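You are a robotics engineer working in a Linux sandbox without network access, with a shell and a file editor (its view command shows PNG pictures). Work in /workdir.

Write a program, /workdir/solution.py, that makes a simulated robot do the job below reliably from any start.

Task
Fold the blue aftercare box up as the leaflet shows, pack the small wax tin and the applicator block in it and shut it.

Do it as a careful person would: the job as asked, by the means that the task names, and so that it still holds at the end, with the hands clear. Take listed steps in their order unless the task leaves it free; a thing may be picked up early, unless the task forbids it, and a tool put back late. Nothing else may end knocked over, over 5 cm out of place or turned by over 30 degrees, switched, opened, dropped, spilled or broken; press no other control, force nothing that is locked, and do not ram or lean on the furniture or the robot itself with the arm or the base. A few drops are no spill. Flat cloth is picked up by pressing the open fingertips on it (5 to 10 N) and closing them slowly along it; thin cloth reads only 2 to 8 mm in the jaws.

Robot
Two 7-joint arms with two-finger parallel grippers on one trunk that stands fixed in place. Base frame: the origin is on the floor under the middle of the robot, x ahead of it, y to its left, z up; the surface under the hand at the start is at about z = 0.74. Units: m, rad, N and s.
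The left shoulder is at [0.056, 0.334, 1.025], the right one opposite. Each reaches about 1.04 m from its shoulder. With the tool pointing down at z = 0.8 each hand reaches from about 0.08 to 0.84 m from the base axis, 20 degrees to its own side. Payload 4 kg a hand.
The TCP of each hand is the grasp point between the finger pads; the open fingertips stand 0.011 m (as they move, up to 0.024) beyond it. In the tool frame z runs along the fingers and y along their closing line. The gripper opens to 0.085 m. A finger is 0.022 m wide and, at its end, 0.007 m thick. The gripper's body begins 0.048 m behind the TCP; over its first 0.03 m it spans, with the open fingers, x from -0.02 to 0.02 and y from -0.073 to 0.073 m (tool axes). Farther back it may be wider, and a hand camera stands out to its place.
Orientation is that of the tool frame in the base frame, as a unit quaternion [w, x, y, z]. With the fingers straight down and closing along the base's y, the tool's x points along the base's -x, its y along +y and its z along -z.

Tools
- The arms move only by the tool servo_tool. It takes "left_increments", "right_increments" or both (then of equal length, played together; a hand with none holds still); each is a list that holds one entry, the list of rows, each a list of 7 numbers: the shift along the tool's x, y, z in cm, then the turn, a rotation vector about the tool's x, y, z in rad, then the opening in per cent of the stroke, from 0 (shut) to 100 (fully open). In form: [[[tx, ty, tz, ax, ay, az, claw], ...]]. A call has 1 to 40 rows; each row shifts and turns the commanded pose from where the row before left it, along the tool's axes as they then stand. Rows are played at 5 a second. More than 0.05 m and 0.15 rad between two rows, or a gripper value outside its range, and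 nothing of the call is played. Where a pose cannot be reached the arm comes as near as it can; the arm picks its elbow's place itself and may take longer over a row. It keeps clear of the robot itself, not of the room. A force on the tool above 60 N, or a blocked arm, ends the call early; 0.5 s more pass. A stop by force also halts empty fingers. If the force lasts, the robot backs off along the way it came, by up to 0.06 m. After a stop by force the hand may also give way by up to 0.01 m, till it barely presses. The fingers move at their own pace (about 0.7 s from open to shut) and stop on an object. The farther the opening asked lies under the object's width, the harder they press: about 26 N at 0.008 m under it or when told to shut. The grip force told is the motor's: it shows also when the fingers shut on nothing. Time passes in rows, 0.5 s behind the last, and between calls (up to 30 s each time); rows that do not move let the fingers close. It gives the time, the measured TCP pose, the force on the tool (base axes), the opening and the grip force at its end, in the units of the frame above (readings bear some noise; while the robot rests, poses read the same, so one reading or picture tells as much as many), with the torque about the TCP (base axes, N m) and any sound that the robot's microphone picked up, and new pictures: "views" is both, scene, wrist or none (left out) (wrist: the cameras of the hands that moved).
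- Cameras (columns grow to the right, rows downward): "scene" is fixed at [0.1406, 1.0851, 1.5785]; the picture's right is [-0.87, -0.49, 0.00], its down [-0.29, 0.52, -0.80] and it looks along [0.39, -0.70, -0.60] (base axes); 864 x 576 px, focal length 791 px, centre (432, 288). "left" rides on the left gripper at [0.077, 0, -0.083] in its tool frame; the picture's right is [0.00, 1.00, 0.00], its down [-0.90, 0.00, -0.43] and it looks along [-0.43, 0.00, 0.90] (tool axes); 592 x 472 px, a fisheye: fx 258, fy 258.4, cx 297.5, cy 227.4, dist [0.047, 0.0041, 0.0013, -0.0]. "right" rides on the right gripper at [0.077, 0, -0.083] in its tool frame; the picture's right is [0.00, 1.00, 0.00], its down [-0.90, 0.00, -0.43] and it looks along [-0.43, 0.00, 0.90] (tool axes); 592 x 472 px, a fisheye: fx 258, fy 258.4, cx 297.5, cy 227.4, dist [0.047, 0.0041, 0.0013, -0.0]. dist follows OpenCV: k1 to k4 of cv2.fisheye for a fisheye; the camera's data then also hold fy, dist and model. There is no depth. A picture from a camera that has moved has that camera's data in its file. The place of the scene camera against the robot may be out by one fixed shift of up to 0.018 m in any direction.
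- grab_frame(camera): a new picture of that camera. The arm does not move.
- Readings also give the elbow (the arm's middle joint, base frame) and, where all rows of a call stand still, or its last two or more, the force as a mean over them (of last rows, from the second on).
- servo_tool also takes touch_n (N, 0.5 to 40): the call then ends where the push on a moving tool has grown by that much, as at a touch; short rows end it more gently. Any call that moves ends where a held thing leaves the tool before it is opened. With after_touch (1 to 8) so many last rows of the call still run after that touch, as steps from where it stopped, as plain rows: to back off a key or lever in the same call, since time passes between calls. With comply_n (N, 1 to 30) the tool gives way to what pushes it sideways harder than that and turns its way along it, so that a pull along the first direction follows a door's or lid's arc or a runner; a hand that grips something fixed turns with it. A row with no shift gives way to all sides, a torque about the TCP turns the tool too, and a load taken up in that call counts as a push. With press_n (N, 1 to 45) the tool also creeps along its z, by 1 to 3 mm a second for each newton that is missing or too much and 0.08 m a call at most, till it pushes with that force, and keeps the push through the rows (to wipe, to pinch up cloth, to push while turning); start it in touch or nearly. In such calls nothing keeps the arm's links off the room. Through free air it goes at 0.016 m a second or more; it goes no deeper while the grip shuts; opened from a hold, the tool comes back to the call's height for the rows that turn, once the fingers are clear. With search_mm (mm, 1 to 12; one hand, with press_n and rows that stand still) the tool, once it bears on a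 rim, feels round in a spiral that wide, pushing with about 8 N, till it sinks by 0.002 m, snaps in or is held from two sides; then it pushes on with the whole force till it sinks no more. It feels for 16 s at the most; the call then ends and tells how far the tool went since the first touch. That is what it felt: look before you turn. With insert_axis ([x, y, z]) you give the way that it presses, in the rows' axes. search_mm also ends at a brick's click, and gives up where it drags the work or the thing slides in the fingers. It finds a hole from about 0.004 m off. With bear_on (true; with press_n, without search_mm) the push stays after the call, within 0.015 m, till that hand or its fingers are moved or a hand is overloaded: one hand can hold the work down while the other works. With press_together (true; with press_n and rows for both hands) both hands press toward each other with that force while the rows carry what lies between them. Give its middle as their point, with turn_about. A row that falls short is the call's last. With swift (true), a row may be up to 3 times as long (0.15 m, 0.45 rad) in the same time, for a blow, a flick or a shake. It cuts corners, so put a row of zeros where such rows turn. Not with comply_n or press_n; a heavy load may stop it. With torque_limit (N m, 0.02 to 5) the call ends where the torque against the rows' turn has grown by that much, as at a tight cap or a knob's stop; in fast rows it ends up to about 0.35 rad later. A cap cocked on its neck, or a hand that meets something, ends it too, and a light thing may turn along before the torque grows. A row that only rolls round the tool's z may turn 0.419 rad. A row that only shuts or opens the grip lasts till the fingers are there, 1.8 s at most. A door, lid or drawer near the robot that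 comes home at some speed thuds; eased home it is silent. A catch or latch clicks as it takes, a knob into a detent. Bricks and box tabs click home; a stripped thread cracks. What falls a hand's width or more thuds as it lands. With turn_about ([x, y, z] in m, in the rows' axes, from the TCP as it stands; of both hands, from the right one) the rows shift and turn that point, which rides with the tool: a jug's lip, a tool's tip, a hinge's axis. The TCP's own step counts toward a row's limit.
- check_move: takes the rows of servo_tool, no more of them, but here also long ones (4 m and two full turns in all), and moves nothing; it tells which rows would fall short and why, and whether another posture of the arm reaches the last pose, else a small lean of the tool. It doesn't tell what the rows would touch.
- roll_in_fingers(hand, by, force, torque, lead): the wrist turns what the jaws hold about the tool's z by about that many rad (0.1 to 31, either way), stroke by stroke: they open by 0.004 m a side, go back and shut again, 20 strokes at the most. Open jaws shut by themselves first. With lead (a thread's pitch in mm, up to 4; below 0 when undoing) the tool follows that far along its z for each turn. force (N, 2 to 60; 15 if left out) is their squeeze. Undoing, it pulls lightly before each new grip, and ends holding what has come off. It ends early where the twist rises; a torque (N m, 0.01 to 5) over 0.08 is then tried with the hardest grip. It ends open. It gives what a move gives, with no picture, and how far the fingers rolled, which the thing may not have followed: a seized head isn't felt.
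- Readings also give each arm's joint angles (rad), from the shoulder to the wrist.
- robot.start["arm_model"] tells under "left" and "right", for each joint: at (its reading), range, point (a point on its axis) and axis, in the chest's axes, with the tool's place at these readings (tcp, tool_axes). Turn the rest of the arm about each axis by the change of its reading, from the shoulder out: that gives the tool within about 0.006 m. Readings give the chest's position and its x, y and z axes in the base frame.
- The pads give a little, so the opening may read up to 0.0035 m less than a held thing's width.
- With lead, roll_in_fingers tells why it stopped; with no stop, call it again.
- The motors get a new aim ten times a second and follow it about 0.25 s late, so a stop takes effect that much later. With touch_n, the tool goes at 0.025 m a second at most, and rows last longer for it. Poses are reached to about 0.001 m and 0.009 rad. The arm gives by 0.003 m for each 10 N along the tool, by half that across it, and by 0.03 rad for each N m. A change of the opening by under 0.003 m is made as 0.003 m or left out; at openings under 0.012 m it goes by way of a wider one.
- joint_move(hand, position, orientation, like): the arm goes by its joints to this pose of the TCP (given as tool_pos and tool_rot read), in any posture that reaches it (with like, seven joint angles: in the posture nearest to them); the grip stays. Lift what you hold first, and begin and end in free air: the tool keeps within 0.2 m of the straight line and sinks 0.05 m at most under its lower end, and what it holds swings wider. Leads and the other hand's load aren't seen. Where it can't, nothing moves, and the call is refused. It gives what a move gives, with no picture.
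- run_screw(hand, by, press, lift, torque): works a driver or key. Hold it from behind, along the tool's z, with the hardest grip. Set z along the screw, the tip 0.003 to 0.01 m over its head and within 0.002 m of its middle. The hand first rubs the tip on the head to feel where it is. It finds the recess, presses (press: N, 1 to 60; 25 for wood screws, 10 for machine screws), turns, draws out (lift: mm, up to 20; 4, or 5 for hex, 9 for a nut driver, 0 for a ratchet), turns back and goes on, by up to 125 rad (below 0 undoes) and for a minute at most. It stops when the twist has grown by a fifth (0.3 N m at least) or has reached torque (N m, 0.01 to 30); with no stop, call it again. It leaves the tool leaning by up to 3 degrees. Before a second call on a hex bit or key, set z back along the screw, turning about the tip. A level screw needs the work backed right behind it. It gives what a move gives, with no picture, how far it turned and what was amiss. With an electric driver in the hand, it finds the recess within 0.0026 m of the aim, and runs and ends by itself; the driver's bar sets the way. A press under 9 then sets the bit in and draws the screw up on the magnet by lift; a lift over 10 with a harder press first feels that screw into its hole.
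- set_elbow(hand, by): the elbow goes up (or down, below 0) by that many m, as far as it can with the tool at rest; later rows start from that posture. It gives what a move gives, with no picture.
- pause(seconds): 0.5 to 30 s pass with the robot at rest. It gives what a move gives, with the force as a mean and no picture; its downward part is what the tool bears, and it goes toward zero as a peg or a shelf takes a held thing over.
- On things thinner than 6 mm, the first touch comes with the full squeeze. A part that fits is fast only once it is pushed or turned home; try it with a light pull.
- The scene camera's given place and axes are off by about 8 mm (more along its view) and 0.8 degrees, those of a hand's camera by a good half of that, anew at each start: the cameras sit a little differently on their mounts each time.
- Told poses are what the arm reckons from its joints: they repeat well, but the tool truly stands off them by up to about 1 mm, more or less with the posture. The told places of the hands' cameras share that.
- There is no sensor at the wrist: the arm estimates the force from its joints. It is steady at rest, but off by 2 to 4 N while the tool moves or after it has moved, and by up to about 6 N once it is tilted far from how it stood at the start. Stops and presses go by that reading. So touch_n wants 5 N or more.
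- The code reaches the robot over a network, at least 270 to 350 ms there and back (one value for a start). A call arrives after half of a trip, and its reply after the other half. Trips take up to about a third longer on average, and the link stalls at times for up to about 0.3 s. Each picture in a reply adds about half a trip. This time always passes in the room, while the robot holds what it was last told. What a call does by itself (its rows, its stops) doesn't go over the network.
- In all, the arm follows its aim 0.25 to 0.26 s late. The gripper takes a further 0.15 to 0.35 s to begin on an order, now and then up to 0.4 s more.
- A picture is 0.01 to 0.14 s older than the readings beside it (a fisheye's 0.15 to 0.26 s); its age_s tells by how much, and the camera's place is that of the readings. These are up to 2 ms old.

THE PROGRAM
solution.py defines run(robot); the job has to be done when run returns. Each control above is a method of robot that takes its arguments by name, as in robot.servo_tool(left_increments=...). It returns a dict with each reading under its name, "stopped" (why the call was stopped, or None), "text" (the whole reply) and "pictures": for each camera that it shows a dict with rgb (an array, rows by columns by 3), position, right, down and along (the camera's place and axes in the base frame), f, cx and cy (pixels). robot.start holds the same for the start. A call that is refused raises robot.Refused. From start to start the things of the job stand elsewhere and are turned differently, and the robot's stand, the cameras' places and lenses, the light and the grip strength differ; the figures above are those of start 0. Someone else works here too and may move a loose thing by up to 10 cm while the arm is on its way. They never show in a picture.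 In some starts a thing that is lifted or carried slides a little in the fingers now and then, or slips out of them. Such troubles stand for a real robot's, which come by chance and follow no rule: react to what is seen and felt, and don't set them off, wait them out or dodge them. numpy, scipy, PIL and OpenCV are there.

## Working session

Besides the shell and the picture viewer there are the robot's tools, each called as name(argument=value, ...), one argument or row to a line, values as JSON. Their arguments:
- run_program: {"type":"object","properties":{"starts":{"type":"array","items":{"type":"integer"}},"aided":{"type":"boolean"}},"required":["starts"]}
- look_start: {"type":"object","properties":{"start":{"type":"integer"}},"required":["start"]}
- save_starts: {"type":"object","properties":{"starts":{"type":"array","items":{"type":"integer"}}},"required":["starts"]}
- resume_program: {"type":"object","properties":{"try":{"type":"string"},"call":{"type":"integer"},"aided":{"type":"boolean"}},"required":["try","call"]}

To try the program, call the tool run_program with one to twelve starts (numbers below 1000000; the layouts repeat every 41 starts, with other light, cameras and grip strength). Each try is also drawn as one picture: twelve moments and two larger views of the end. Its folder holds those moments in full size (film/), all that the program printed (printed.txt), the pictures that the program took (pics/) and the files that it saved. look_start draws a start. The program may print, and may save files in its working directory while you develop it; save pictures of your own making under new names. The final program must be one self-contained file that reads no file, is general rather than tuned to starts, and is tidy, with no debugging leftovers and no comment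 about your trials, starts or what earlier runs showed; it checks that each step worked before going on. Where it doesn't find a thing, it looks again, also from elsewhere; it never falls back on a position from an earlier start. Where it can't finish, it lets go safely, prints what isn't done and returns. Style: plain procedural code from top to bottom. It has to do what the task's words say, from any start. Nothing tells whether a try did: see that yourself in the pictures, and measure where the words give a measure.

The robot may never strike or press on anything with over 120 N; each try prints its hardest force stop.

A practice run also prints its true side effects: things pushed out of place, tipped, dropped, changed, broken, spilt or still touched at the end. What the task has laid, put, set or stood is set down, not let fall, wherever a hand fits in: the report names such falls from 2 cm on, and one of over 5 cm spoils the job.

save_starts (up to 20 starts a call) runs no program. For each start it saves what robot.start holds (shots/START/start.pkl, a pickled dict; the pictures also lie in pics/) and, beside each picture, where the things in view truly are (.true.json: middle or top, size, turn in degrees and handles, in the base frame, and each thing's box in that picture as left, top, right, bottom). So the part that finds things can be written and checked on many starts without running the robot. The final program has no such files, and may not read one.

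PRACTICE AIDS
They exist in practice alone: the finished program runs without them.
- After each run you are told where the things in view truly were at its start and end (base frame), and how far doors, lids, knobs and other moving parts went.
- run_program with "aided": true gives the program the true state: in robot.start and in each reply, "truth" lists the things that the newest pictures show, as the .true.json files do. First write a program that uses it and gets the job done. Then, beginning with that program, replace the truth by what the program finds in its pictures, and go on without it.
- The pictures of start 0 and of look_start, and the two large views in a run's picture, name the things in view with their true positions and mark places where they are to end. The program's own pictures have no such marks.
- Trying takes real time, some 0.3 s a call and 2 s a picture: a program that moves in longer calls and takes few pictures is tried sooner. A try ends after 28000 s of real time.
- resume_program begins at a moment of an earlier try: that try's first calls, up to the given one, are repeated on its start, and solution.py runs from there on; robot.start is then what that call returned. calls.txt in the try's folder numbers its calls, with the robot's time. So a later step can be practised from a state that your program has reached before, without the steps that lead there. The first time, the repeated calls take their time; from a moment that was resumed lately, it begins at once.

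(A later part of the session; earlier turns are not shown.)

run_program(
  starts=[5,10,11,36,30,8],
  aided=true,
)

```text
start 5: the program ran to its end; ended at 869 s after 242 calls; force stops 0; side effects: none; picture: runs/089_start5/film.png
truly, at the start (base frame, m): blue aftercare box middle [0.638, 0.133, 0.741], turned 24.0 degrees; small wax tin middle [0.59, -0.123, 0.749], turned 62.0 degrees; blue aftercare box inside top [0.637, 0.135, 0.743], turned 24.0 degrees; applicator block middle [0.748, -0.128, 0.749], turned 90.0 degrees; blue aftercare box left back ear middle [0.501, 0.191, 0.741], turned to 0.0 degrees (shut 90.0, open 0.0); blue aftercare box left lid wing middle [0.469, 0.292, 0.741], turned to 0.0 degrees (shut 90.0, open 0.0); blue aftercare box back wall middle [0.595, 0.232, 0.741], turned to -0.0 degrees (shut 90.0, open 0.0); blue aftercare box lid middle [0.554, 0.325, 0.741], turned to 0.0 degrees (shut 90.0, open 0.0); blue aftercare box left side middle [0.544, 0.093, 0.741], turned to -0.0 degrees (shut 90.0, open 0.0); blue aftercare box lid flap middle [0.515, 0.415, 0.741], turned to 0.0 degrees (shut 90.0, open 0.0); blue aftercare box left front ear middle [0.587, -0.006, 0.741], turned to -0.0 degrees (shut 90.0, open 0.0); blue aftercare box right lid wing middle [0.637, 0.365, 0.741], turned to 0.0 degrees (shut 90.0, open 0.0); blue aftercare box right back ear middle [0.688, 0.272, 0.741], turned to 0.0 degrees (shut 90.0, open 0.0); blue aftercare box right side middle [0.731, 0.174, 0.741], turned to -0.0 degrees (shut 90.0, open 0.0); blue aftercare box inner wall middle [0.703, -0.017, 0.741], turned to 0.0 degrees (shut 90.0, open 0.0); blue aftercare box front wall middle [0.68, 0.035, 0.741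], turned to -0.0 degrees (shut 90.0, open 0.0)
truly, at the end (base frame, m): blue aftercare box inside top [0.548, 0.139, 0.743], turned 1.0 degrees; blue aftercare box wall top middle [0.548, 0.059, 0.792], turned to 92.1 degrees (shut 90.0, open 0.0); blue aftercare box lid flap middle [0.548, 0.067, 0.771], turned to 86.9 degrees (shut 90.0, open 0.0); blue aftercare box front wall middle [0.548, 0.056, 0.767], turned to 89.4 degrees (shut 90.0, open 0.0); blue aftercare box inner wall middle [0.548, 0.063, 0.767], turned to 87.1 degrees (shut 90.0, open 0.0); blue aftercare box lid middle [0.547, 0.144, 0.792], turned to 92.8 degrees (shut 90.0, open 0.0); blue aftercare box left lid wing middle [0.478, 0.141, 0.772], turned to 96.5 degrees (shut 90.0, open 0.0); blue aftercare box right side middle [0.624, 0.138, 0.767], turned to 89.6 degrees (shut 90.0, open 0.0); blue aftercare box left side middle [0.471, 0.136, 0.767], turned to 89.6 degrees (shut 90.0, open 0.0); blue aftercare box back wall middle [0.547, 0.22, 0.767], turned to 87.6 degrees (shut 90.0, open 0.0)
truly, parts that move: blue aftercare box left back ear turns from 90 (shut) to 0 (open) degrees: 0 at the start, -27.9 to 156.9 on the way, 89.4 at the end; blue aftercare box left lid wing turns from 90 (shut) to 0 (open) degrees: 0 at the start, 0 to 163 on the way, 96.5 at the end; blue aftercare box back wall turns from 90 (shut) to 0 (open) degrees: -0 at the start, -0.9 to 90.6 on the way, 87.6 at the end; blue aftercare box lid turns from 90 (shut) to 0 (open) degrees: 0 at the start, -0.1 to 92.8 on the way, 92.8 at the end; blue aftercare box left side turns from 90 (shut) to 0 (open) degrees: -0 at the start, -0 to 146.8 on the way, 89.6 at the end; blue aftercare box lid flap turns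 from 90 (shut) to 0 (open) degrees: 0 at the start, -1.2 to 103.6 on the way, 86.9 at the end; blue aftercare box left front ear turns from 90 (shut) to 0 (open) degrees: -0 at the start, -27.9 to 157.6 on the way, 89.6 at the end; blue aftercare box right lid wing turns from 90 (shut) to 0 (open) degrees: 0 at the start, 0 to 160.6 on the way, 95.1 at the end
Trying to pack the block: stopped in row 6 (right hand): the held thing left the tool; the commanded pose is now the measured one
Trying to pack the block: stopped in row 5 (right hand): the held thing left the tool; the commanded pose is now the measured one
The box is folded, packed and shut.

start 10: the program ran to its end; ended at 612 s after 176 calls; force stops 0; side effects: none; picture: runs/089_start10/film.png
truly, at the start (base frame, m): blue aftercare box middle [0.57, 0.284, 0.741], turned -13.0 degrees; small wax tin middle [0.463, 0.029, 0.749], turned 92.0 degrees; blue aftercare box inside top [0.57, 0.285, 0.743], turned -13.0 degrees; applicator block middle [0.664, -0.048, 0.749], turned -113.0 degrees; blue aftercare box left back ear middle [0.495, 0.411, 0.741], turned to 0.0 degrees (shut 90.0, open 0.0); blue aftercare box inner wall middle [0.533, 0.123, 0.741], turned to 0.0 degrees (shut 90.0, open 0.0); blue aftercare box left lid wing middle [0.529, 0.511, 0.741], turned to 0.0 degrees (shut 90.0, open 0.0); blue aftercare box left side middle [0.471, 0.307, 0.741], turned to -0.0 degrees (shut 90.0, open 0.0); blue aftercare box back wall middle [0.594, 0.388, 0.741], turned to -0.0 degrees (shut 90.0, open 0.0); blue aftercare box wall top middle [0.539, 0.151, 0.741], turned to -0.0 degrees (shut 90.0, open 0.0); blue aftercare box lid middle [0.617, 0.487, 0.741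], turned to 0.0 degrees (shut 90.0, open 0.0); blue aftercare box right front ear middle [0.645, 0.156, 0.741], turned to -0.0 degrees (shut 90.0, open 0.0); blue aftercare box front wall middle [0.546, 0.179, 0.741], turned to -0.0 degrees (shut 90.0, open 0.0); blue aftercare box left front ear middle [0.446, 0.202, 0.741], turned to -0.0 degrees (shut 90.0, open 0.0); blue aftercare box right back ear middle [0.694, 0.365, 0.741], turned to 0.0 degrees (shut 90.0, open 0.0); blue aftercare box lid flap middle [0.639, 0.582, 0.741], turned to 0.0 degrees (shut 90.0, open 0.0)
truly, at the end (base frame, m): blue aftercare box middle [0.433, -0.023, 0.741], turned 11.0 degrees; small wax tin middle [0.637, -0.167, 0.749], turned 92.0 degrees; blue aftercare box inside top [0.433, -0.022, 0.743], turned 11.0 degrees; applicator block middle [0.664, -0.048, 0.749], turned -113.0 degrees; blue aftercare box lid flap middle [0.383, 0.228, 0.882], turned to -0.3 degrees (shut 90.0, open 0.0); blue aftercare box wall top middle [0.448, -0.1, 0.792], turned to 90.8 degrees (shut 90.0, open 0.0); blue aftercare box left lid wing middle [0.307, 0.141, 0.82], turned to 0.1 degrees (shut 90.0, open 0.0); blue aftercare box inner wall middle [0.448, -0.097, 0.767], turned to 88.4 degrees (shut 90.0, open 0.0); blue aftercare box front wall middle [0.449, -0.104, 0.767], turned to 89.4 degrees (shut 90.0, open 0.0); blue aftercare box left front ear middle [0.402, -0.11, 0.767], turned to 89.6 degrees (shut 90.0, open 0.0); blue aftercare box right front ear middle [0.495, -0.091, 0.767], turned to 89.6 degrees (shut 90.0, open 0.0); blue aftercare box lid middle [0.397, 0.157, 0.817], turned to 11.9 degrees (shut 90.0, open 0.0); blue aftercare box left side middle [0.358, -0.038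, 0.767], turned to 89.4 degrees (shut 90.0, open 0.0); blue aftercare box right side middle [0.508, -0.008, 0.767], turned to 89.4 degrees (shut 90.0, open 0.0); blue aftercare box left back ear middle [0.371, 0.043, 0.767], turned to 91.9 degrees (shut 90.0, open 0.0); blue aftercare box right back ear middle [0.465, 0.061, 0.767], turned to 92.9 degrees (shut 90.0, open 0.0)
truly, parts that move: blue aftercare box left back ear turns from 90 (shut) to 0 (open) degrees: 0 at the start, -29.7 to 156.8 on the way, 91.9 at the end; blue aftercare box inner wall turns from 90 (shut) to 0 (open) degrees: 0 at the start, -6.6 to 122.6 on the way, 88.4 at the end; blue aftercare box left lid wing turns from 90 (shut) to 0 (open) degrees: 0 at the start, 0 to 0.1 on the way, 0.1 at the end; blue aftercare box left side turns from 90 (shut) to 0 (open) degrees: -0 at the start, -0.3 to 147.4 on the way, 89.4 at the end; blue aftercare box back wall turns from 90 (shut) to 0 (open) degrees: -0 at the start, -0.3 to 29.8 on the way, 29.6 at the end; blue aftercare box wall top turns from 90 (shut) to 0 (open) degrees: -0 at the start, -2.7 to 90.9 on the way, 90.8 at the end; blue aftercare box lid turns from 90 (shut) to 0 (open) degrees: 0 at the start, 0 to 43.2 on the way, 11.9 at the end; blue aftercare box right front ear turns from 90 (shut) to 0 (open) degrees: -0 at the start, -26.8 to 159.5 on the way, 89.6 at the end
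Trying to fold the wings: left hand out of reach, approached as far as the arm can: row 8 (row 8: joint 4 at its end (1 is at the shoulder); short by 0.011 m and 0.0 rad)
Trying to fold the wings: left hand out of reach, approached as far as the arm can: row 8 (row 8: joint 4 at its end (1 is at the shoulder); short by 0.019 m and 0.0 rad)
Trying to fold the wings: left hand out of reach, approached as far as the arm can: row 8 (row 8: joint 4 at its end (1 is at the shoulder); short by 0.011 m and 0.0 rad)
Trying to fold the wings: left hand out of reach, approached as far as the arm can: row 8 (row 8: joint 4 at its end (1 is at the shoulder); short by 0.019 m and 0.0 rad)
Not done: fold the wings; fold the flap; pack the tin; pack the block; shut the lid

start 11: the program ran to its end; ended at 948 s after 261 calls; force stops 0; side effects: none; picture: runs/089_start11/film.png
truly, at the start (base frame, m): blue aftercare box middle [0.435, 0.533, 0.741], turned 70.0 degrees; small wax tin middle [0.53, 0.323, 0.749], turned -23.0 degrees; blue aftercare box inside top [0.433, 0.534, 0.743], turned 70.0 degrees; applicator block middle [0.749, 0.566, 0.749], turned 104.0 degrees; blue aftercare box back wall middle [0.334, 0.57, 0.741], turned to -0.0 degrees (shut 90.0, open 0.0); blue aftercare box left back ear middle [0.3, 0.474, 0.741], turned to 0.0 degrees (shut 90.0, open 0.0); blue aftercare box left side middle [0.4, 0.437, 0.741], turned to -0.0 degrees (shut 90.0, open 0.0); blue aftercare box right back ear middle [0.37, 0.666, 0.741], turned to 0.0 degrees (shut 90.0, open 0.0); blue aftercare box right side middle [0.47, 0.629, 0.741], turned to -0.0 degrees (shut 90.0, open 0.0); blue aftercare box lid middle [0.239, 0.606, 0.741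], turned to 0.0 degrees (shut 90.0, open 0.0); blue aftercare box front wall middle [0.536, 0.496, 0.741], turned to -0.0 degrees (shut 90.0, open 0.0); blue aftercare box left lid wing middle [0.204, 0.521, 0.741], turned to 0.0 degrees (shut 90.0, open 0.0); blue aftercare box left front ear middle [0.501, 0.4, 0.741], turned to -0.0 degrees (shut 90.0, open 0.0); blue aftercare box wall top middle [0.563, 0.486, 0.741], turned to -0.0 degrees (shut 90.0, open 0.0); blue aftercare box right lid wing middle [0.267, 0.693, 0.741], turned to 0.0 degrees (shut 90.0, open 0.0); blue aftercare box right front ear middle [0.571, 0.592, 0.741], turned to -0.0 degrees (shut 90.0, open 0.0)
truly, at the end (base frame, m): blue aftercare box middle [0.54, 0.22, 0.741], turned 1.0 degrees; blue aftercare box inside top [0.54, 0.222, 0.743], turned 1.0 degrees; blue aftercare box wall top middle [0.542, 0.142, 0.793], turned to 81.0 degrees (shut 90.0, open 0.0); blue aftercare box lid flap middle [0.542, 0.15, 0.77], turned to 86.9 degrees (shut 90.0, open 0.0); blue aftercare box front wall middle [0.542, 0.138, 0.767], turned to 89.5 degrees (shut 90.0, open 0.0); blue aftercare box inner wall middle [0.542, 0.145, 0.768], turned to 98.1 degrees (shut 90.0, open 0.0); blue aftercare box lid middle [0.54, 0.227, 0.792], turned to 92.8 degrees (shut 90.0, open 0.0); blue aftercare box right lid wing middle [0.611, 0.225, 0.772], turned to 93.1 degrees (shut 90.0, open 0.0); blue aftercare box left lid wing middle [0.471, 0.223, 0.772], turned to 96.4 degrees (shut 90.0, open 0.0); blue aftercare box right side middle [0.617, 0.222, 0.767], turned to 89.3 degrees (shut 90.0, open 0.0); blue aftercare box left side middle [0.464, 0.219, 0.767], turned to 89.3 degrees (shut 90.0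, open 0.0); blue aftercare box left back ear middle [0.491, 0.298, 0.767], turned to 89.6 degrees (shut 90.0, open 0.0); blue aftercare box back wall middle [0.539, 0.303, 0.767], turned to 87.6 degrees (shut 90.0, open 0.0)
truly, parts that move: blue aftercare box back wall turns from 90 (shut) to 0 (open) degrees: -0 at the start, -1.9 to 90.6 on the way, 87.6 at the end; blue aftercare box left back ear turns from 90 (shut) to 0 (open) degrees: 0 at the start, -27.9 to 156.9 on the way, 89.6 at the end; blue aftercare box left side turns from 90 (shut) to 0 (open) degrees: -0 at the start, -0 to 146.8 on the way, 89.3 at the end; blue aftercare box right back ear turns from 90 (shut) to 0 (open) degrees: 0 at the start, -26.8 to 157.3 on the way, 89.6 at the end; blue aftercare box right side turns from 90 (shut) to 0 (open) degrees: -0 at the start, -0 to 146 on the way, 89.3 at the end; blue aftercare box lid turns from 90 (shut) to 0 (open) degrees: 0 at the start, -1 to 92.8 on the way, 92.8 at the end; blue aftercare box front wall turns from 90 (shut) to 0 (open) degrees: -0 at the start, -0.1 to 90.6 on the way, 89.5 at the end; blue aftercare box left lid wing turns from 90 (shut) to 0 (open) degrees: 0 at the start, 0 to 163.2 on the way, 96.4 at the end
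Trying to set the blank out: stopped in row 6 (left hand): the held thing left the tool; the commanded pose is now the measured one
The box is folded, packed and shut.

start 36: the program ran to its end; ended at 835 s after 224 calls; force stops 0; side effects: none; picture: runs/089_start36/film.png
truly, at the start (base frame, m): blue aftercare box middle [0.704, 0.28, 0.741], turned 28.0 degrees; small wax tin middle [0.547, -0.032, 0.749], turned -8.0 degrees; blue aftercare box inside top [0.704, 0.282, 0.743], turned 28.0 degrees; applicator block middle [0.531, 0.061, 0.749], turned 146.0 degrees; blue aftercare box left back ear middle [0.564, 0.327, 0.741], turned to 0.0 degrees (shut 90.0, open 0.0); blue aftercare box left lid wing middle [0.524, 0.426, 0.741], turned to 0.0 degrees (shut 90.0, open 0.0); blue aftercare box left side middle [0.614, 0.233, 0.741], turned to -0.0 degrees (shut 90.0, open 0.0); blue aftercare box back wall middle [0.654, 0.375, 0.741], turned to -0.0 degrees (shut 90.0, open 0.0); blue aftercare box lid middle [0.607, 0.465, 0.741], turned to 0.0 degrees (shut 90.0, open 0.0); blue aftercare box lid flap middle [0.561, 0.552, 0.741], turned to 0.0 degrees (shut 90.0, open 0.0); blue aftercare box left front ear middle [0.664, 0.138, 0.741], turned to -0.0 degrees (shut 90.0, open 0.0); blue aftercare box right lid wing middle [0.686, 0.511, 0.741], turned to 0.0 degrees (shut 90.0, open 0.0); blue aftercare box right back ear middle [0.745, 0.422, 0.741], turned to 0.0 degrees (shut 90.0, open 0.0)
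truly, at the end (base frame, m): blue aftercare box middle [0.527, 0.161, 0.741], turned -3.0 degrees; blue aftercare box inside top [0.527, 0.163, 0.743], turned -3.0 degrees; blue aftercare box wall top middle [0.522, 0.083, 0.793], turned to 88.8 degrees (shut 90.0, open 0.0); blue aftercare box lid flap middle [0.523, 0.091, 0.77], turned to 86.8 degrees (shut 90.0, open 0.0); blue aftercare box front wall middle [0.522, 0.08, 0.767], turned to 89.4 degrees (shut 90.0, open 0.0); blue aftercare box inner wall middle [0.523, 0.087, 0.767], turned to 90.4 degrees (shut 90.0, open 0.0); blue aftercare box lid middle [0.527, 0.168, 0.792], turned to 92.9 degrees (shut 90.0, open 0.0); blue aftercare box left lid wing middle [0.458, 0.169, 0.772], turned to 98.4 degrees (shut 90.0, open 0.0); blue aftercare box right lid wing middle [0.596, 0.162, 0.772], turned to 97.3 degrees (shut 90.0, open 0.0); blue aftercare box left side middle [0.45, 0.165, 0.767], turned to 89.3 degrees (shut 90.0, open 0.0); blue aftercare box right side middle [0.603, 0.157, 0.767], turned to 89.3 degrees (shut 90.0, open 0.0); blue aftercare box back wall middle [0.531, 0.244, 0.767], turned to 87.6 degrees (shut 90.0, open 0.0)
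truly, parts that move: blue aftercare box left back ear turns from 90 (shut) to 0 (open) degrees: 0 at the start, -29.8 to 158.3 on the way, 89.4 at the end; blue aftercare box left lid wing turns from 90 (shut) to 0 (open) degrees: 0 at the start, 0 to 166 on the way, 98.4 at the end; blue aftercare box left side turns from 90 (shut) to 0 (open) degrees: -0 at the start, -0 to 147.4 on the way, 89.3 at the end; blue aftercare box back wall turns from 90 (shut) to 0 (open) degrees: -0 at the start, -0.8 to 90.6 on the way, 87.6 at the end; blue aftercare box lid turns from 90 (shut) to 0 (open) degrees: 0 at the start, 0 to 92.9 on the way, 92.9 at the end; blue aftercare box lid flap turns from 90 (shut) to 0 (open) degrees: 0 at the start, -1.3 to 102.1 on the way, 86.8 at the end; blue aftercare box left front ear turns from 90 (shut) to 0 (open) degrees: -0 at the start, -29.8 to 160.7 on the way, 89.6 at the end; blue aftercare box right lid wing turns from 90 (shut) to 0 (open) degrees: 0 at the start, 0 to 164 on the way, 97.3 at the end
Trying to set the blank out: the tin is no longer where it was
The box is folded, packed and shut.

start 30: the program ran to its end; ended at 908 s after 244 calls; force stops 0; side effects: none; picture: runs/089_start30/film.png
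truly, at the start (base frame, m): blue aftercare box middle [0.679, 0.335, 0.741], turned -178.0 degrees; small wax tin middle [0.72, -0.085, 0.749], turned -62.0 degrees; blue aftercare box inside top [0.679, 0.333, 0.743], turned -178.0 degrees; applicator block middle [0.561, -0.094, 0.749], turned 8.0 degrees; blue aftercare box right side middle [0.577, 0.331, 0.741], turned to -0.0 degrees (shut 90.0, open 0.0); blue aftercare box right back ear middle [0.582, 0.224, 0.741], turned to 0.0 degrees (shut 90.0, open 0.0); blue aftercare box right front ear middle [0.573, 0.438, 0.741], turned to -0.0 degrees (shut 90.0, open 0.0); blue aftercare box lid flap middle [0.692, 0.029, 0.741], turned to 0.0 degrees (shut 90.0, open 0.0); blue aftercare box back wall middle [0.683, 0.228, 0.741], turned to -0.0 degrees (shut 90.0, open 0.0); blue aftercare box right lid wing middle [0.596, 0.119, 0.741], turned to 0.0 degrees (shut 90.0, open 0.0); blue aftercare box front wall middle [0.675, 0.442, 0.741], turned to -0.0 degrees (shut 90.0, open 0.0); blue aftercare box wall top middle [0.674, 0.471, 0.741], turned to -0.0 degrees (shut 90.0, open 0.0); blue aftercare box inner wall middle [0.672, 0.5, 0.741], turned to 0.0 degrees (shut 90.0, open 0.0); blue aftercare box lid middle [0.688, 0.126, 0.741], turned to 0.0 degrees (shut 90.0, open 0.0); blue aftercare box left side middle [0.781, 0.339, 0.741], turned to -0.0 degrees (shut 90.0, open 0.0); blue aftercare box left back ear middle [0.785, 0.233, 0.741], turned to 0.0 degrees (shut 90.0, open 0.0)
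truly, at the end (base frame, m): blue aftercare box middle [0.515, 0.101, 0.741], turned 167.0 degrees; blue aftercare box inside top [0.515, 0.099, 0.743], turned 167.0 degrees; blue aftercare box wall top middle [0.533, 0.177, 0.793], turned to 84.3 degrees (shut 90.0, open 0.0); blue aftercare box lid flap middle [0.531, 0.169, 0.771], turned to 87.0 degrees (shut 90.0, open 0.0); blue aftercare box front wall middle [0.534, 0.181, 0.767], turned to 89.5 degrees (shut 90.0, open 0.0); blue aftercare box inner wall middle [0.532, 0.174, 0.768], turned to 94.8 degrees (shut 90.0, open 0.0); blue aftercare box lid middle [0.514, 0.094, 0.792], turned to 92.7 degrees (shut 90.0, open 0.0); blue aftercare box left lid wing middle [0.582, 0.081, 0.773], turned to 97.4 degrees (shut 90.0, open 0.0); blue aftercare box right lid wing middle [0.447, 0.113, 0.773], turned to 97.0 degrees (shut 90.0, open 0.0); blue aftercare box left side middle [0.59, 0.083, 0.767], turned to 89.3 degrees (shut 90.0, open 0.0); blue aftercare box right side middle [0.44, 0.118, 0.767], turned to 89.3 degrees (shut 90.0, open 0.0); blue aftercare box back wall middle [0.496, 0.02, 0.767], turned to 87.6 degrees (shut 90.0, open 0.0); leaflet middle [0.937, 0.315, 0.873], turned -75.0 degrees
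truly, parts that move: blue aftercare box right side turns from 90 (shut) to 0 (open) degrees: -0 at the start, -0 to 144.9 on the way, 89.3 at the end; blue aftercare box right back ear turns from 90 (shut) to 0 (open) degrees: 0 at the start, -23.9 to 157.9 on the way, 89.5 at the end; blue aftercare box right front ear turns from 90 (shut) to 0 (open) degrees: -0 at the start, -24 to 158.3 on the way, 89.6 at the end; blue aftercare box lid flap turns from 90 (shut) to 0 (open) degrees: 0 at the start, -1.9 to 105.9 on the way, 87 at the end; blue aftercare box back wall turns from 90 (shut) to 0 (open) degrees: -0 at the start, -0.4 to 90.6 on the way, 87.6 at the end; blue aftercare box right lid wing turns from 90 (shut) to 0 (open) degrees: 0 at the start, 0 to 163.5 on the way, 97 at the end; blue aftercare box front wall turns from 90 (shut) to 0 (open) degrees: -0 at the start, -0 to 91.1 on the way, 89.5 at the end; blue aftercare box wall top turns from 90 (shut) to 0 (open) degrees: -0 at the start, -2.7 to 84.6 on the way, 84.3 at the end
Trying to set the blank out: the block is no longer where it was
Trying to fold the wings: right hand out of reach, approached as far as the arm can: row 11 (row 11: joint 7 at its end (1 is at the shoulder); short by 0.002 m and 0.087 rad)
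The box is folded, packed and shut.

start 8: the program ran to its end; ended at 662 s after 176 calls; force stops 0; side effects: none; picture: runs/089_start8/film.png
truly, at the start (base frame, m): blue aftercare box middle [0.628, 0.048, 0.741], turned 20.0 degrees; small wax tin middle [0.84, -0.188, 0.749], turned -146.0 degrees; blue aftercare box inside top [0.627, 0.05, 0.743], turned 20.0 degrees; applicator block middle [0.603, -0.264, 0.749], turned 165.0 degrees; blue aftercare box left back ear middle [0.495, 0.113, 0.741], turned to 0.0 degrees (shut 90.0, open 0.0); blue aftercare box left lid wing middle [0.469, 0.216, 0.741], turned to 0.0 degrees (shut 90.0, open 0.0); blue aftercare box lid middle [0.556, 0.245, 0.741], turned to -0.0 degrees (shut 90.0, open 0.0); blue aftercare box back wall middle [0.591, 0.149, 0.741], turned to -0.0 degrees (shut 90.0, open 0.0); blue aftercare box left side middle [0.532, 0.013, 0.741], turned to -0.0 degrees (shut 90.0, open 0.0); blue aftercare box lid flap middle [0.523, 0.336, 0.741], turned to 0.0 degrees (shut 90.0, open 0.0); blue aftercare box left front ear middle [0.568, -0.088, 0.741], turned to -0.0 degrees (shut 90.0, open 0.0); blue aftercare box right lid wing middle [0.641, 0.279, 0.741], turned to 0.0 degrees (shut 90.0, open 0.0); blue aftercare box right back ear middle [0.687, 0.183, 0.741], turned to 0.0 degrees (shut 90.0, open 0.0); blue aftercare box right side middle [0.724, 0.083, 0.741], turned to -0.0 degrees (shut 90.0, open 0.0); blue aftercare box inner wall middle [0.684, -0.107, 0.741], turned to -0.0 degrees (shut 90.0, open 0.0); blue aftercare box front wall middle [0.664, -0.053, 0.741], turned to -0.0 degrees (shut 90.0, open 0.0)
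truly, at the end (base frame, m): blue aftercare box middle [0.611, -0.107, 0.741], turned 17.0 degrees; small wax tin middle [0.84, -0.188, 0.749], turned -146.0 degrees; blue aftercare box inside top [0.611, -0.105, 0.743], turned 17.0 degrees; applicator block middle [0.603, -0.264, 0.749], turned 165.0 degrees; blue aftercare box right lid wing middle [0.639, 0.084, 0.832], turned to 53.3 degrees (shut 90.0, open 0.0); blue aftercare box lid flap middle [0.535, 0.135, 0.884], turned to 0.1 degrees (shut 90.0, open 0.0); blue aftercare box right back ear middle [0.634, -0.019, 0.767], turned to 91.6 degrees (shut 90.0, open 0.0); blue aftercare box right side middle [0.685, -0.084, 0.767], turned to 89.7 degrees (shut 90.0, open 0.0); blue aftercare box lid middle [0.557, 0.067, 0.818], turned to 14.8 degrees (shut 90.0, open 0.0); blue aftercare box back wall middle [0.58, -0.008, 0.754], turned to 28.2 degrees (shut 90.0, open 0.0); blue aftercare box left lid wing middle [0.494, 0.036, 0.834], turned to 97.5 degrees (shut 90.0, open 0.0); blue aftercare box left back ear middle [0.542, -0.048, 0.767], turned to 91.9 degrees (shut 90.0, open 0.0); blue aftercare box right front ear middle [0.68, -0.168, 0.767], turned to 89.6 degrees (shut 90.0, open 0.0); blue aftercare box wall top middle [0.635, -0.182, 0.792], turned to 94.0 degrees (shut 90.0, open 0.0); blue aftercare box inner wall middle [0.634, -0.178, 0.767], turned to 85.2 degrees (shut 90.0, open 0.0); blue aftercare box front wall middle [0.636, -0.185, 0.767], turned to 89.5 degrees (shut 90.0, open 0.0)
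truly, parts that move: blue aftercare box left back ear turns from 90 (shut) to 0 (open) degrees: 0 at the start, -27.9 to 157.1 on the way, 91.9 at the end; blue aftercare box left lid wing turns from 90 (shut) to 0 (open) degrees: 0 at the start, 0 to 164 on the way, 97.5 at the end; blue aftercare box lid turns from 90 (shut) to 0 (open) degrees: -0 at the start, -0 to 44.6 on the way, 14.8 at the end; blue aftercare box back wall turns from 90 (shut) to 0 (open) degrees: -0 at the start, -0.5 to 60.1 on the way, 28.2 at the end; blue aftercare box left side turns from 90 (shut) to 0 (open) degrees: -0 at the start, -0.1 to 146.7 on the way, 89.7 at the end; blue aftercare box lid flap turns from 90 (shut) to 0 (open) degrees: 0 at the start, -1.2 to 4.9 on the way, 0.1 at the end; blue aftercare box left front ear turns from 90 (shut) to 0 (open) degrees: -0 at the start, -27.9 to 159.7 on the way, 89.6 at the end; blue aftercare box right lid wing turns from 90 (shut) to 0 (open) degrees: 0 at the start, 0 to 56.1 on the way, 53.3 at the end
Trying to fold the wings: right hand out of reach, approached as far as the arm can: row 9 (row 9: joint 4 at its end (1 is at the shoulder); short by 0.017 m and 0.035 rad)
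Trying to fold the wings: right hand out of reach, approached as far as the arm can: row 6 (row 6: joint 4 at its end (1 is at the shoulder); short by 0.022 m and 0.035 rad)
The right hand could not draw back fully: right hand out of reach, approached as far as the arm can: row 4 (row 4: joint 4 at its end (1 is at the shoulder); short by 0.012 m and 0.0 rad)
Trying to fold the wings: right hand out of reach, approached as far as the arm can: row 5 (row 5: joint 4 at its end (1 is at the shoulder); short by 0.012 m and 0.017 rad)
The right hand could not draw back fully: right hand out of reach, approached as far as the arm can: row 3 (row 3: joint 4 at its end (1 is at the shoulder); short by 0.016 m and 0.0 rad)
Trying to fold the wings: right hand out of reach, approached as far as the arm can: row 4 (row 4: joint 4 at its end (1 is at the shoulder); short by 0.01 m and 0.0 rad)
The right hand could not draw back fully: right hand out of reach, approached as far as the arm can: row 2 (row 2: joint 4 at its end (1 is at the shoulder); short by 0.009 m and 0.0 rad)
Not done: fold the wings; fold the flap; pack the tin; pack the block; shut the lid
```

```bash
cd /workdir && grep -E "^==|   J" runs/089_start10/dev.log | cut -c1-170; dev/l 89.10 "== raise_back" 70
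```

```text
== set_out at call 0 [0. 0.] 0.0
   J [ 0.2  0.6 -0.4  1.3  0.3  1.3  2.5] [ 0.4  0.3  0.8  1.6 -0.3  1.3 -2.6]
== fold_sides at call 39 [446.9 -17.4] 3.0 [ 5.6  1.4  6.  -0.1 -0.3  0.4] [ 0.3  3.7  1.1  0.2 -0.5  0.2]
   J [ 0.3  0.6 -0.2  1.8 -0.4  0.6 -1.6] [ 0.5  0.4  0.2  1.8 -0.3  0.9 -1.8]
== fold_back_ears at call 67 [447.4 -16.8] 2.8
   J [ 0.1  0.8 -0.4  1.9 -0.6  0.4 -1.4] [ 0.5  0.5  0.   1.8 -0.2  0.8 -2. ]
== fold_front_ears at call 80 [448.2 -16.4] 2.9
   J [ 0.2  0.6 -0.2  1.9 -0.5  0.5 -1.5] [ 0.5  0.5  0.   1.8 -0.2  0.8 -2. ]
== raise_front at call 92 [448.6 -17. ] 2.7
   J [ 0.4  0.5  0.   1.8 -0.2  0.9 -1.8] [ 0.3  0.8 -0.3  1.9 -0.5  0.3 -1.6]
== lock_front at call 100 [448.6 -17. ] 2.7
   J [ 0.1  0.5 -0.4  1.8  0.1  0.8 -0.4] [ 0.3  0.8 -0.3  1.9 -0.5  0.3 -1.6]
== raise_back at call 114 [447.1 -16.9] 2.5
   J [ 0.5  0.6 -0.1  1.7  0.1  0.8 -0.5] [-0.3  0.2 -0.9  2.5 -0.6 -0.  -2.4]
== fold_wings at call 126 [432.5 -22.9] 11.2
   J [ 0.3  0.8 -0.1  1.9 -0.7  0.5 -1.1] [-1.4  1.1 -1.6  2.2  0.5  0.8 -0.6]
== TROUBLE left hand out of reach, approached as far as the arm can: row 8 (row 8: joint 4 at its end (1 is at the shoulder); short by 0.011 m and 0.0 rad)
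== fold_wings at call 136 [432.7 -22.8] 11.3
   J [ 0.4  0.3  0.1  1.7 -0.5  1.1 -1.5] [-0.5  0.2 -0.7  1.6  0.2  1.4  1.3]
== TROUBLE left hand out of reach, approached as far as the arm can: row 8 (row 8: joint 4 at its end (1 is at the shoulder); short by 0.019 m and 0.0 rad)
== fold_wings at call 149 [432.8 -23.3] 11.3
   J [ 0.4  0.3  0.1  1.7 -0.5  1.1 -1.5] [-1.8  0.2 -1.1  2.3 -0.6  1.2  0.8]
== TROUBLE left hand out of reach, approached as far as the arm can: row 8 (row 8: joint 4 at its end (1 is at the shoulder); short by 0.011 m and 0.0 rad)
== fold_wings at call 163 [432.7 -23.2] 11.2
   J [ 0.4  0.3  0.1  1.7 -0.5  1.1 -1.5] [-0.5  0.2 -0.7  1.6  0.2  1.4  1.3]
== TROUBLE left hand out of reach, approached as far as the arm can: row 8 (row 8: joint 4 at its end (1 is at the shoulder); short by 0.019 m and 0.0 rad)
/workdir/runs/089_start10
== raise_back at call 114 [447.1 -16.9] 2.5
 J [0.5 0.6 -0.1 1.7 0.1 0.8 -0.5] [-0.3 0.2 -0.9 2.5 -0.6 -0. -2.4]
115 431s hold_tray<raise_back B[-69.7 189.5 242] e[0.3 -0.5 1] f[0 1 2] o85.2/0 
 T front=89.4 top=90.9 inner=88.3 s-=89.5 s+=89.4 box[-14.4 -6.4 2.] 8.5d t0
 SEE box[0.4 -1.6 2.] -0.1d t0 back 1/0 lid -1/0
116 436s hold_floor<hold_tray F[0.8 -30.4 34.8] e[0.8 0.4 1.4] f[-2 1 -1] o0.0/30 
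117 438s bear<hold_floor F[-0.3 -30.4 28.3] e[2.9 1.9 9.7] f[-2 1 18] o0.0/29 
118 439s bear<hold_floor F[-0.4 -30.4 28.2] e[3.5 2.5 12.9] f[-2 1 23] o0.0/29 
119 441s hold_tray<raise_back B[-70.2 190.8 241.5] e[-0.2 0.8 0.5] f[2 -2 2] o85.2/0 hold[-0.4 -30.4][-2 1 23] 
 T box[0.4 -1.6 1.] -0.1d t0
 SEE box[0.3 -1.2 1.] -0.2d t0 back 1/0 lid -1/-0
120 448s lift_edge<raise_back B[0 321 25.1] e[0 1.1 4.8] f[0 2 15] o40.4/2 hold[-0.6 -30][-2 1 23] 
121 450s lift_edge<raise_back B[0.2 308 26.1] e[0.2 6 0.3] f[-1 12 1] o41.2/6 hold[-0.2 -31.1][-3 -1 24] 
122 455s lift_edge<raise_back B[-0.2 249.5 164.6] e[-0.2 2.8 2] f[0 7 6] o40.4/4 hold[-0.2 -31.4][-4 0 24] 
123 458s raise_back B[0 310.1 128.8] e[0 -0.3 0.7] f[-1 0 2] o39.6/0 hold[-0.2 -31.5][-4 0 25] 
124 464s raise_back B[-0.1 244 117] e[-0.1 -3.3 1] f[1 -7 2] o3.2/34 hold[-0.2 -31.4][-4 0 24] 
125 471s raise_back B[0 235.4 145.1] e[0 -4.6 2.8] f[1 -11 -4] o3.2/34 hold[0.3 -28.8][-4 2 24] 
126 474s raise_back B[-0.3 300 203.5] e[-0.3 -0.2 1] f[1 -1 2] o60.0/0 hold[0.1 -29][-2 2 23] 
== fold_wings at call 126 [432.5 -22.9] 11.2
 J [0.3 0.8 -0.1 1.9 -0.7 0.5 -1.1] [-1.4 1.1 -1.6 2.2 0.5 0.8 -0.6]
127 478s hold_tray<see_lid B[-70.5 189.7 241.1] e[-0.5 -0.3 0.1] f[0 0 2] o84.8/0 hold[0.1 -29][-2 2 22] 
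 T back=29.8 box[0.5 -0.2 1.] 0.8d t0
 SEE box[0.3 -0.3 1.] 0.7d t0 back 29/30 lid 12/-99 w- 0/0 w+ 0/-99
128 486s break_wing<fold_wings B[-96.8 264.5 169.2] e[1.2 52.8 53.8] f[0 0 5] o70.0/0 hold[-0.2 -29.2][-3 3 22] left hand out of reach, approached as far as the arm can: 
== TROUBLE left hand out of reach, approached as far as the arm can: row 8 (row 8: joint 4 at its end (1 is at the shoulder); short by 0.011 m and 0.0 rad)
129 488s clear_hands B[-96.9 264 169.3] e[-0.1 -0.5 0.1] f[0 0 4] o84.8/0 hold[-0.2 -29.2][-3 3 22] 
130 489s let_go<clear_hands B[-97.1 263.5 179] e[-0.2 -0.6 -0.3] f[0 1 3] o84.8/0 hold[-0.2 -29.2][-2 3 22] 
131 491s clear_hands B[-97 306.3 222.2] e[-0.4 0.2 0.1] f[1 -1 3] o84.8/0 hold[-0.2 -29.2][-3 2 23] 
132 492s clear_hands B[-96.6 306.1 259.6] e[0 0 -0.4] f[0 0 2] o84.8/0 hold[-0.2 -29.2][-3 2 22] 
133 494s let_go<clear_hands F[0.1 -29 38.8] e[0.4 0.2 0.7] f[-1 -1 -2] o0.0/31 
134 495s clear_hands F[-0.2 -51.8 95.3] e[0 -0.1 1.6] f[-2 3 -1] o0.0/30 
135 497s clear_hands F[0 -50.8 260.8] e[0.2 0.9 0.8] f[-2 -1 -1] o0.0/30 
136 504s unwind<clear_hands
== fold_wings at call 136 [432.7 -22.8] 11.3
 J [0.4 0.3 0.1 1.7 -0.5 1.1 -1.5] [-0.5 0.2 -0.7 1.6 0.2 1.4 1.3]
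137 508s hold_tray<see_lid B[-70.8 190.9 240.3] e[-0.8 0.9 -0.7] f[0 0 0] o84.8/0 
 T lid=11.8 box[0.3 -0.3 1.] 0.7d t0
 SEE box[0.2 0.2 1.] 0.7d t0 back 31/-99 lid 10/12 w- -1/0 w+ -3/0
138 513s hold_floor<hold_tray F[-0.4 -30.5 33.3] e[-0.4 0.3 -0.1] f[-3 1 0] o0.0/30 
139 515s bear<hold_floor F[-1 -30.5 28.2] e[2.3 1.8 9.6] f[-3 1 17] o0.0/29 
140 516s bear<hold_floor F[-1.1 -30.5 28.1] e[3.9 2.1 13.7] f[-4 0 25] o0.0/29 
141 518s hold_tray<see_lid B[-71 190.7 240.6] e[-1 0.7 -0.4] f[1 1 3] o84.8/0 hold[-1 -30.5][-4 0 25] 
 T box[0.2 0.2 1.] 0.7d t0
 SEE box[0.2 0.3 1.] 0.7d t0 back 33/30 lid 7/-99 w- 3/0 w+ -6/-99
142 527s break_wing<fold_wings B[-97.7 270.7 174.2] e[0.3 59.1 57.7] f[-1 0 5] o70.0/0 hold[-0.9 -30.5][-4 0 25] left hand out of reach, approached as far as the arm can:
== TROUBLE left hand out of reach, approached as far as the arm can: row 8 (row 8: joint 4 at its end (1 is at the shoulder); short by 0.019 m and 0.0 rad)
143 529s clear_hands B[-98.1 270.8 174.2] e[-0.4 0.1 0] f[-1 0 5] o84.8/0 hold[-0.9 -30.5][-4 0 25] 
144 530s let_go<clear_hands B[-98.4 271 183.5] e[-0.4 0.3 -0.7] f[-1 0 1] o84.8/0 hold[-0.9 -30.5][-4 0 25] 
145 532s clear_hands B[-98.3 314 225.5] e[-0.6 0.2 -0.5] f[0 0 0] o84.8/0 hold[-0.9 -30.5][-4 0 25] 
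146 533s clear_hands B[-98.4 313.4 259.2] e[-0.8 -0.5 -0.8] f[2 0 2] o84.8/0 hold[-0.9 -30.5][-4 0 25] 
147 534s let_go<clear_hands F[-1.4 -30.3 37.9] e[-0.5 0.2 -0.2] f[-2 1 -1] o0.0/30 
148 536s clear_hands F[-0.2 -53.2 94.7] e[0.7 -0.2 1] f[-2 0 -2] o0.0/30 
149 538s clear_hands F[-1.2 -53.1 260.7] e[-0.3 -0.1 0.7] f[-3 0 -1] o0.0/31 
== fold_wings at call 149 [432.8 -23.3] 11.3
 J [0.4 0.3 0.1 1.7 -0.5 1.1 -1.5] [-1.8 0.2 -1.1 2.3 -0.6 1.2 0.8]
150 541s hold_tray<see_lid B[-69.7 189.7 241.5] e[0.3 -0.3 0.5] f[0 0 1] o84.8/0 
 T box[0.2 0.3 1.] -0.3d t0
 SEE box[0.1 0.9 1.] -0.2d t0 back 34/-99 lid 6/12 w- -2/0 w+ -5/0
151 546s hold_floor<hold_tray F[-0.5 -30.3 33.1] e[-0.5 0.5 -0.3] f[-3 2 1] o0.0/31 
152 548s bear<hold_floor F[-0.7 -30 28.1] e[2.5 2.3 9.5] f[-3 1 17] o0.0/29 
153 549s bear<hold_floor F[-0.8 -30.2 28] e[4.1 3.8 14.3] f[-4 3 26] o0.0/29 
154 551s hold_tray<see_lid B[-70.5 190.7 241.1] e[-0.5 0.7 0.1] f[1 1 2] o84.8/0 hold[-0.8 -30.2][-4 3 26] 
 T box[0.1 0.9 1.] -0.2d t0
 SEE box[0.3 0.1 1.] -0.2d t0 back 31/30 lid 10/-99 w- -1/0 w+ -3/-99
155 559s break_wing<fold_wings B[-96.7 264.7 168.4] e[1.3 52.9 52.5] f[0 0 5] o70.0/0 hold[-0.6 -31.1][-4 3 26] left hand out of reach, approached as far as the arm can: 
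== TROUBLE left hand out of reach, approached as far as the arm can: row 8 (row 8: joint 4 at its end (1 is at the shoulder); short by 0.011 m and 0.0 rad)
156 561s clear_hands B[-97.1 264.9 168.6] e[-0.4 0.2 0.2] f[1 0 5] o84.8/0 hold[-0.6 -31.1][-4 3 26] 
157 563s let_go<clear_hands B[-97.3 265.3 179] e[-0.2 0.5 0.4] f[2 -3 2] o84.8/0 hold[-0.5 -31.1][-4 3 26] 
158 564s clear_hands B[-97.2 307.7 220.9] e[-0.4 0.2 0] f[1 1 2] o84.8/0 hold[-0.5 -31.1][-4 3 27] 
159 566s clear_hands B[-97.5 307.7 260.5] e[-0.7 0.2 0.5] f[0 0 2] o84.8/0 hold[-0.5 -31.1][-4 3 26] 
```

```bash
cd /workdir && grep -E "^==|   J" runs/089_start8/dev.log | cut -c1-170; dev/l 89.8 "== set_out" 24; python3 dev/t11.py 89.8 89.10
```

```text
== set_out at call 0 [0. 0.] 0.0
   J [-0.8  0.6 -1.5  1.5  0.6  1.5  2.4] [-0.   0.3 -0.6  1.5  0.2  1.4  2.5]
== fold_sides at call 17 [554.4 121.7] 4.0 [-0.2 -1.4  0.1  0.1  0.5 -0.4] [-2.   0.  -2.2  0.1 -0.  -0.3]
   J [ 0.5  0.9 -0.   1.2 -0.3  0.9 -1.9] [ 0.1  0.5  0.   1.6 -0.2  1.  -1.6]
== fold_back_ears at call 45 [553.7 122.2] 4.4
   J [ 0.4  1.  -0.2  1.3 -0.5  0.7 -1.7] [ 0.3  0.6  0.2  1.6 -0.3  1.  -1.6]
== fold_front_ears at call 58 [553.3 121.8] 4.3
   J [ 0.5  0.9 -0.1  1.3 -0.4  0.8 -1.8] [ 0.3  0.6  0.2  1.6 -0.3  1.  -1.6]
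== raise_front at call 70 [553.8 118.9] 4.4
   J [ 0.6  0.8  0.1  1.1 -0.2  1.2 -2. ] [ 0.1  0.8 -0.   1.7 -0.6  0.6 -1.2]
== lock_front at call 78 [553.8 118.9] 4.4
   J [ 0.3  0.8 -0.3  1.2  0.1  1.1 -0.6] [ 0.1  0.8 -0.   1.7 -0.6  0.6 -1.2]
== raise_back at call 92 [551.7 120.9] 5.2
   J [ 0.5  1.  -0.2  0.9  0.2  1.2 -0.6] [-0.5  0.2 -0.5  2.3 -1.1  0.3 -1.4]
== fold_wings at call 104 [537.1 112.3] 15.2
   J [ 0.5  1.  -0.1  1.3 -0.4  0.8 -1.6] [-1.2  0.7 -0.8  1.8 -0.3  1.   0.4]
== TROUBLE right hand out of reach, approached as far as the arm can: row 9 (row 9: joint 4 at its end (1 is at the shoulder); short by 0.017 m and 0.035 rad)
== fold_wings at call 128 [535.8 116.3] 15.7
   J [ 0.1  1.4 -0.6  0.5 -0.8  1.5 -1.4] [-0.1  0.4 -0.5  1.4  0.2  1.3 -0.7]
== TROUBLE right hand out of reach, approached as far as the arm can: row 6 (row 6: joint 4 at its end (1 is at the shoulder); short by 0.022 m and 0.035 rad)
== fold_wings at call 144 [549.7  73.1] 16.1
   J [ 0.2  1.6 -0.5  0.  -0.8  1.7 -1.4] [ 0.1  0.5 -0.4  1.3  0.2  1.4 -0.8]
== TROUBLE right hand out of reach, approached as far as the arm can: row 5 (row 5: joint 4 at its end (1 is at the shoulder); short by 0.012 m and 0.017 rad)
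== fold_wings at call 160 [565.6  27.8] 16.5
   J [ 0.1  1.6 -0.4  0.  -0.9  1.8 -1.4] [ 0.2  0.6 -0.3  1.2  0.2  1.4 -0.8]
== TROUBLE right hand out of reach, approached as far as the arm can: row 4 (row 4: joint 4 at its end (1 is at the shoulder); short by 0.01 m and 0.0 rad)
/workdir/runs/089_start8
== set_out at call 0 [0. 0.] 0.0
 J [-0.8 0.6 -1.5 1.5 0.6 1.5 2.4] [-0. 0.3 -0.6 1.5 0.2 1.4 2.5]
1 4s unwind<set_out
2 9s unwind<set_out
3 12s surveys<find_all F[501.8 -55.5 290.7] e[1.8 -0.5 -0.3] f[1 2 -1] o85.0/0 B[470.1 274.8 291] e[0.1 -0.2 0] f[-3 1 1] o85.0/0 
 T box[628. 48. 1.] 20.0d t0
 SEE tin [830. -186.] (array([-10., 2.]), -34, 0.749, 0)
 SEE block [599.1 -261.8] (array([-3.9, 2.2]), 1, 0.749, 0)
4 19s look_from<slide_box F[1.3 -106.6 215.9] e[1.4 -1.6 -0.5] f[2 1 0] o0.0/28 B[1.5 173.9 215.8] e[0 -0.1 -0.5] f[-1 2 1] o0.0/28 
 T box[5.6 -1.5 1.] 0.5d t0
 SEE box[-0.1 0.2 1.] 0.0d t0 
5 22s look_from<slide_box F[1.3 -107.7 71] e[1.5 -2.7 -0.4] f[1 1 -1] o0.0/28 B[1.2 174.4 70.5] e[-0.1 0.3 -0.8] f[-2 2 0] o0.0/28 
 T box[-0.1 0.2 1.] 0.0d t0
6 24s slide_box<set_out F[1.5 -106.9 32.6] e[1.6 -1.9 -0.8] f[2 1 1] o0.0/28 B[1.3 174.6 33] e[-0.1 0.6 -0.3] f[-2 2 1] o0.0/28 
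7 27s bear<slide_box F[1.5 -107.7 28.9] e[6 -2.3 12.8] f[1 1 15] o0.0/25 
8 28s bear<slide_box F[1.3 -107.7 28.8] e[8.1 -2.5 17.3] f[1 1 21] o0.0/25 
9 30s bear<slide_box B[1 174.9 28] e[1.3 -0.3 4.9] f[-3 2 9] o0.0/25 hold[1.3 -107.7][1 1 20] 
10 32s bear<slide_box B[0.8 175 27.9] e[2.6 -0.9 7.9] f[-3 3 14] o0.0/25 hold[1.3 -107.7][2 1 20] 
11 37s slide_box<set_out F[-83.7 3.3 28.8] e[12.3 -8.3 17.3] f[8 -7 22] o0.0/25 hold[13.9 269.6][-2 -2 16] 
12 39s let_go<slide_box F[-81.6 1 59.6] e[2.1 -2.2 -0.4] f[1 2 -2] o0.0/28 hold[13.9 269.7][-2 -2 16] 
13 41s let_go<slide_box B[13.6 269.9 60.1] e[-0.3 0.2 0.1] f[-1 0 0] o0.0/28 
14 43s look_from<slide_box F[2.1 -105.9 216] e[2.2 -0.8 -0.4] f[1 3 0] o0.0/28 B[2.9 175.1 216.2] e[-0.4 0.3 0] f[-2 1 0] o0.0/28 
 T box[7. -7. 2.] 3.9d t0
 SEE box[-1.2 -0.2 2.] 0.3d t0 
89.8 [548. 128.] 0 [] [687, 702] 88 1.9 
89.10 [452. -16.] 4 ['tin'] [575, 631] 92 1.8 tin right [462.  30.] 25 -> [ 636. -168.]
89.10 [484.  32.] -8 [] [561, 682] 124 1.8 
```

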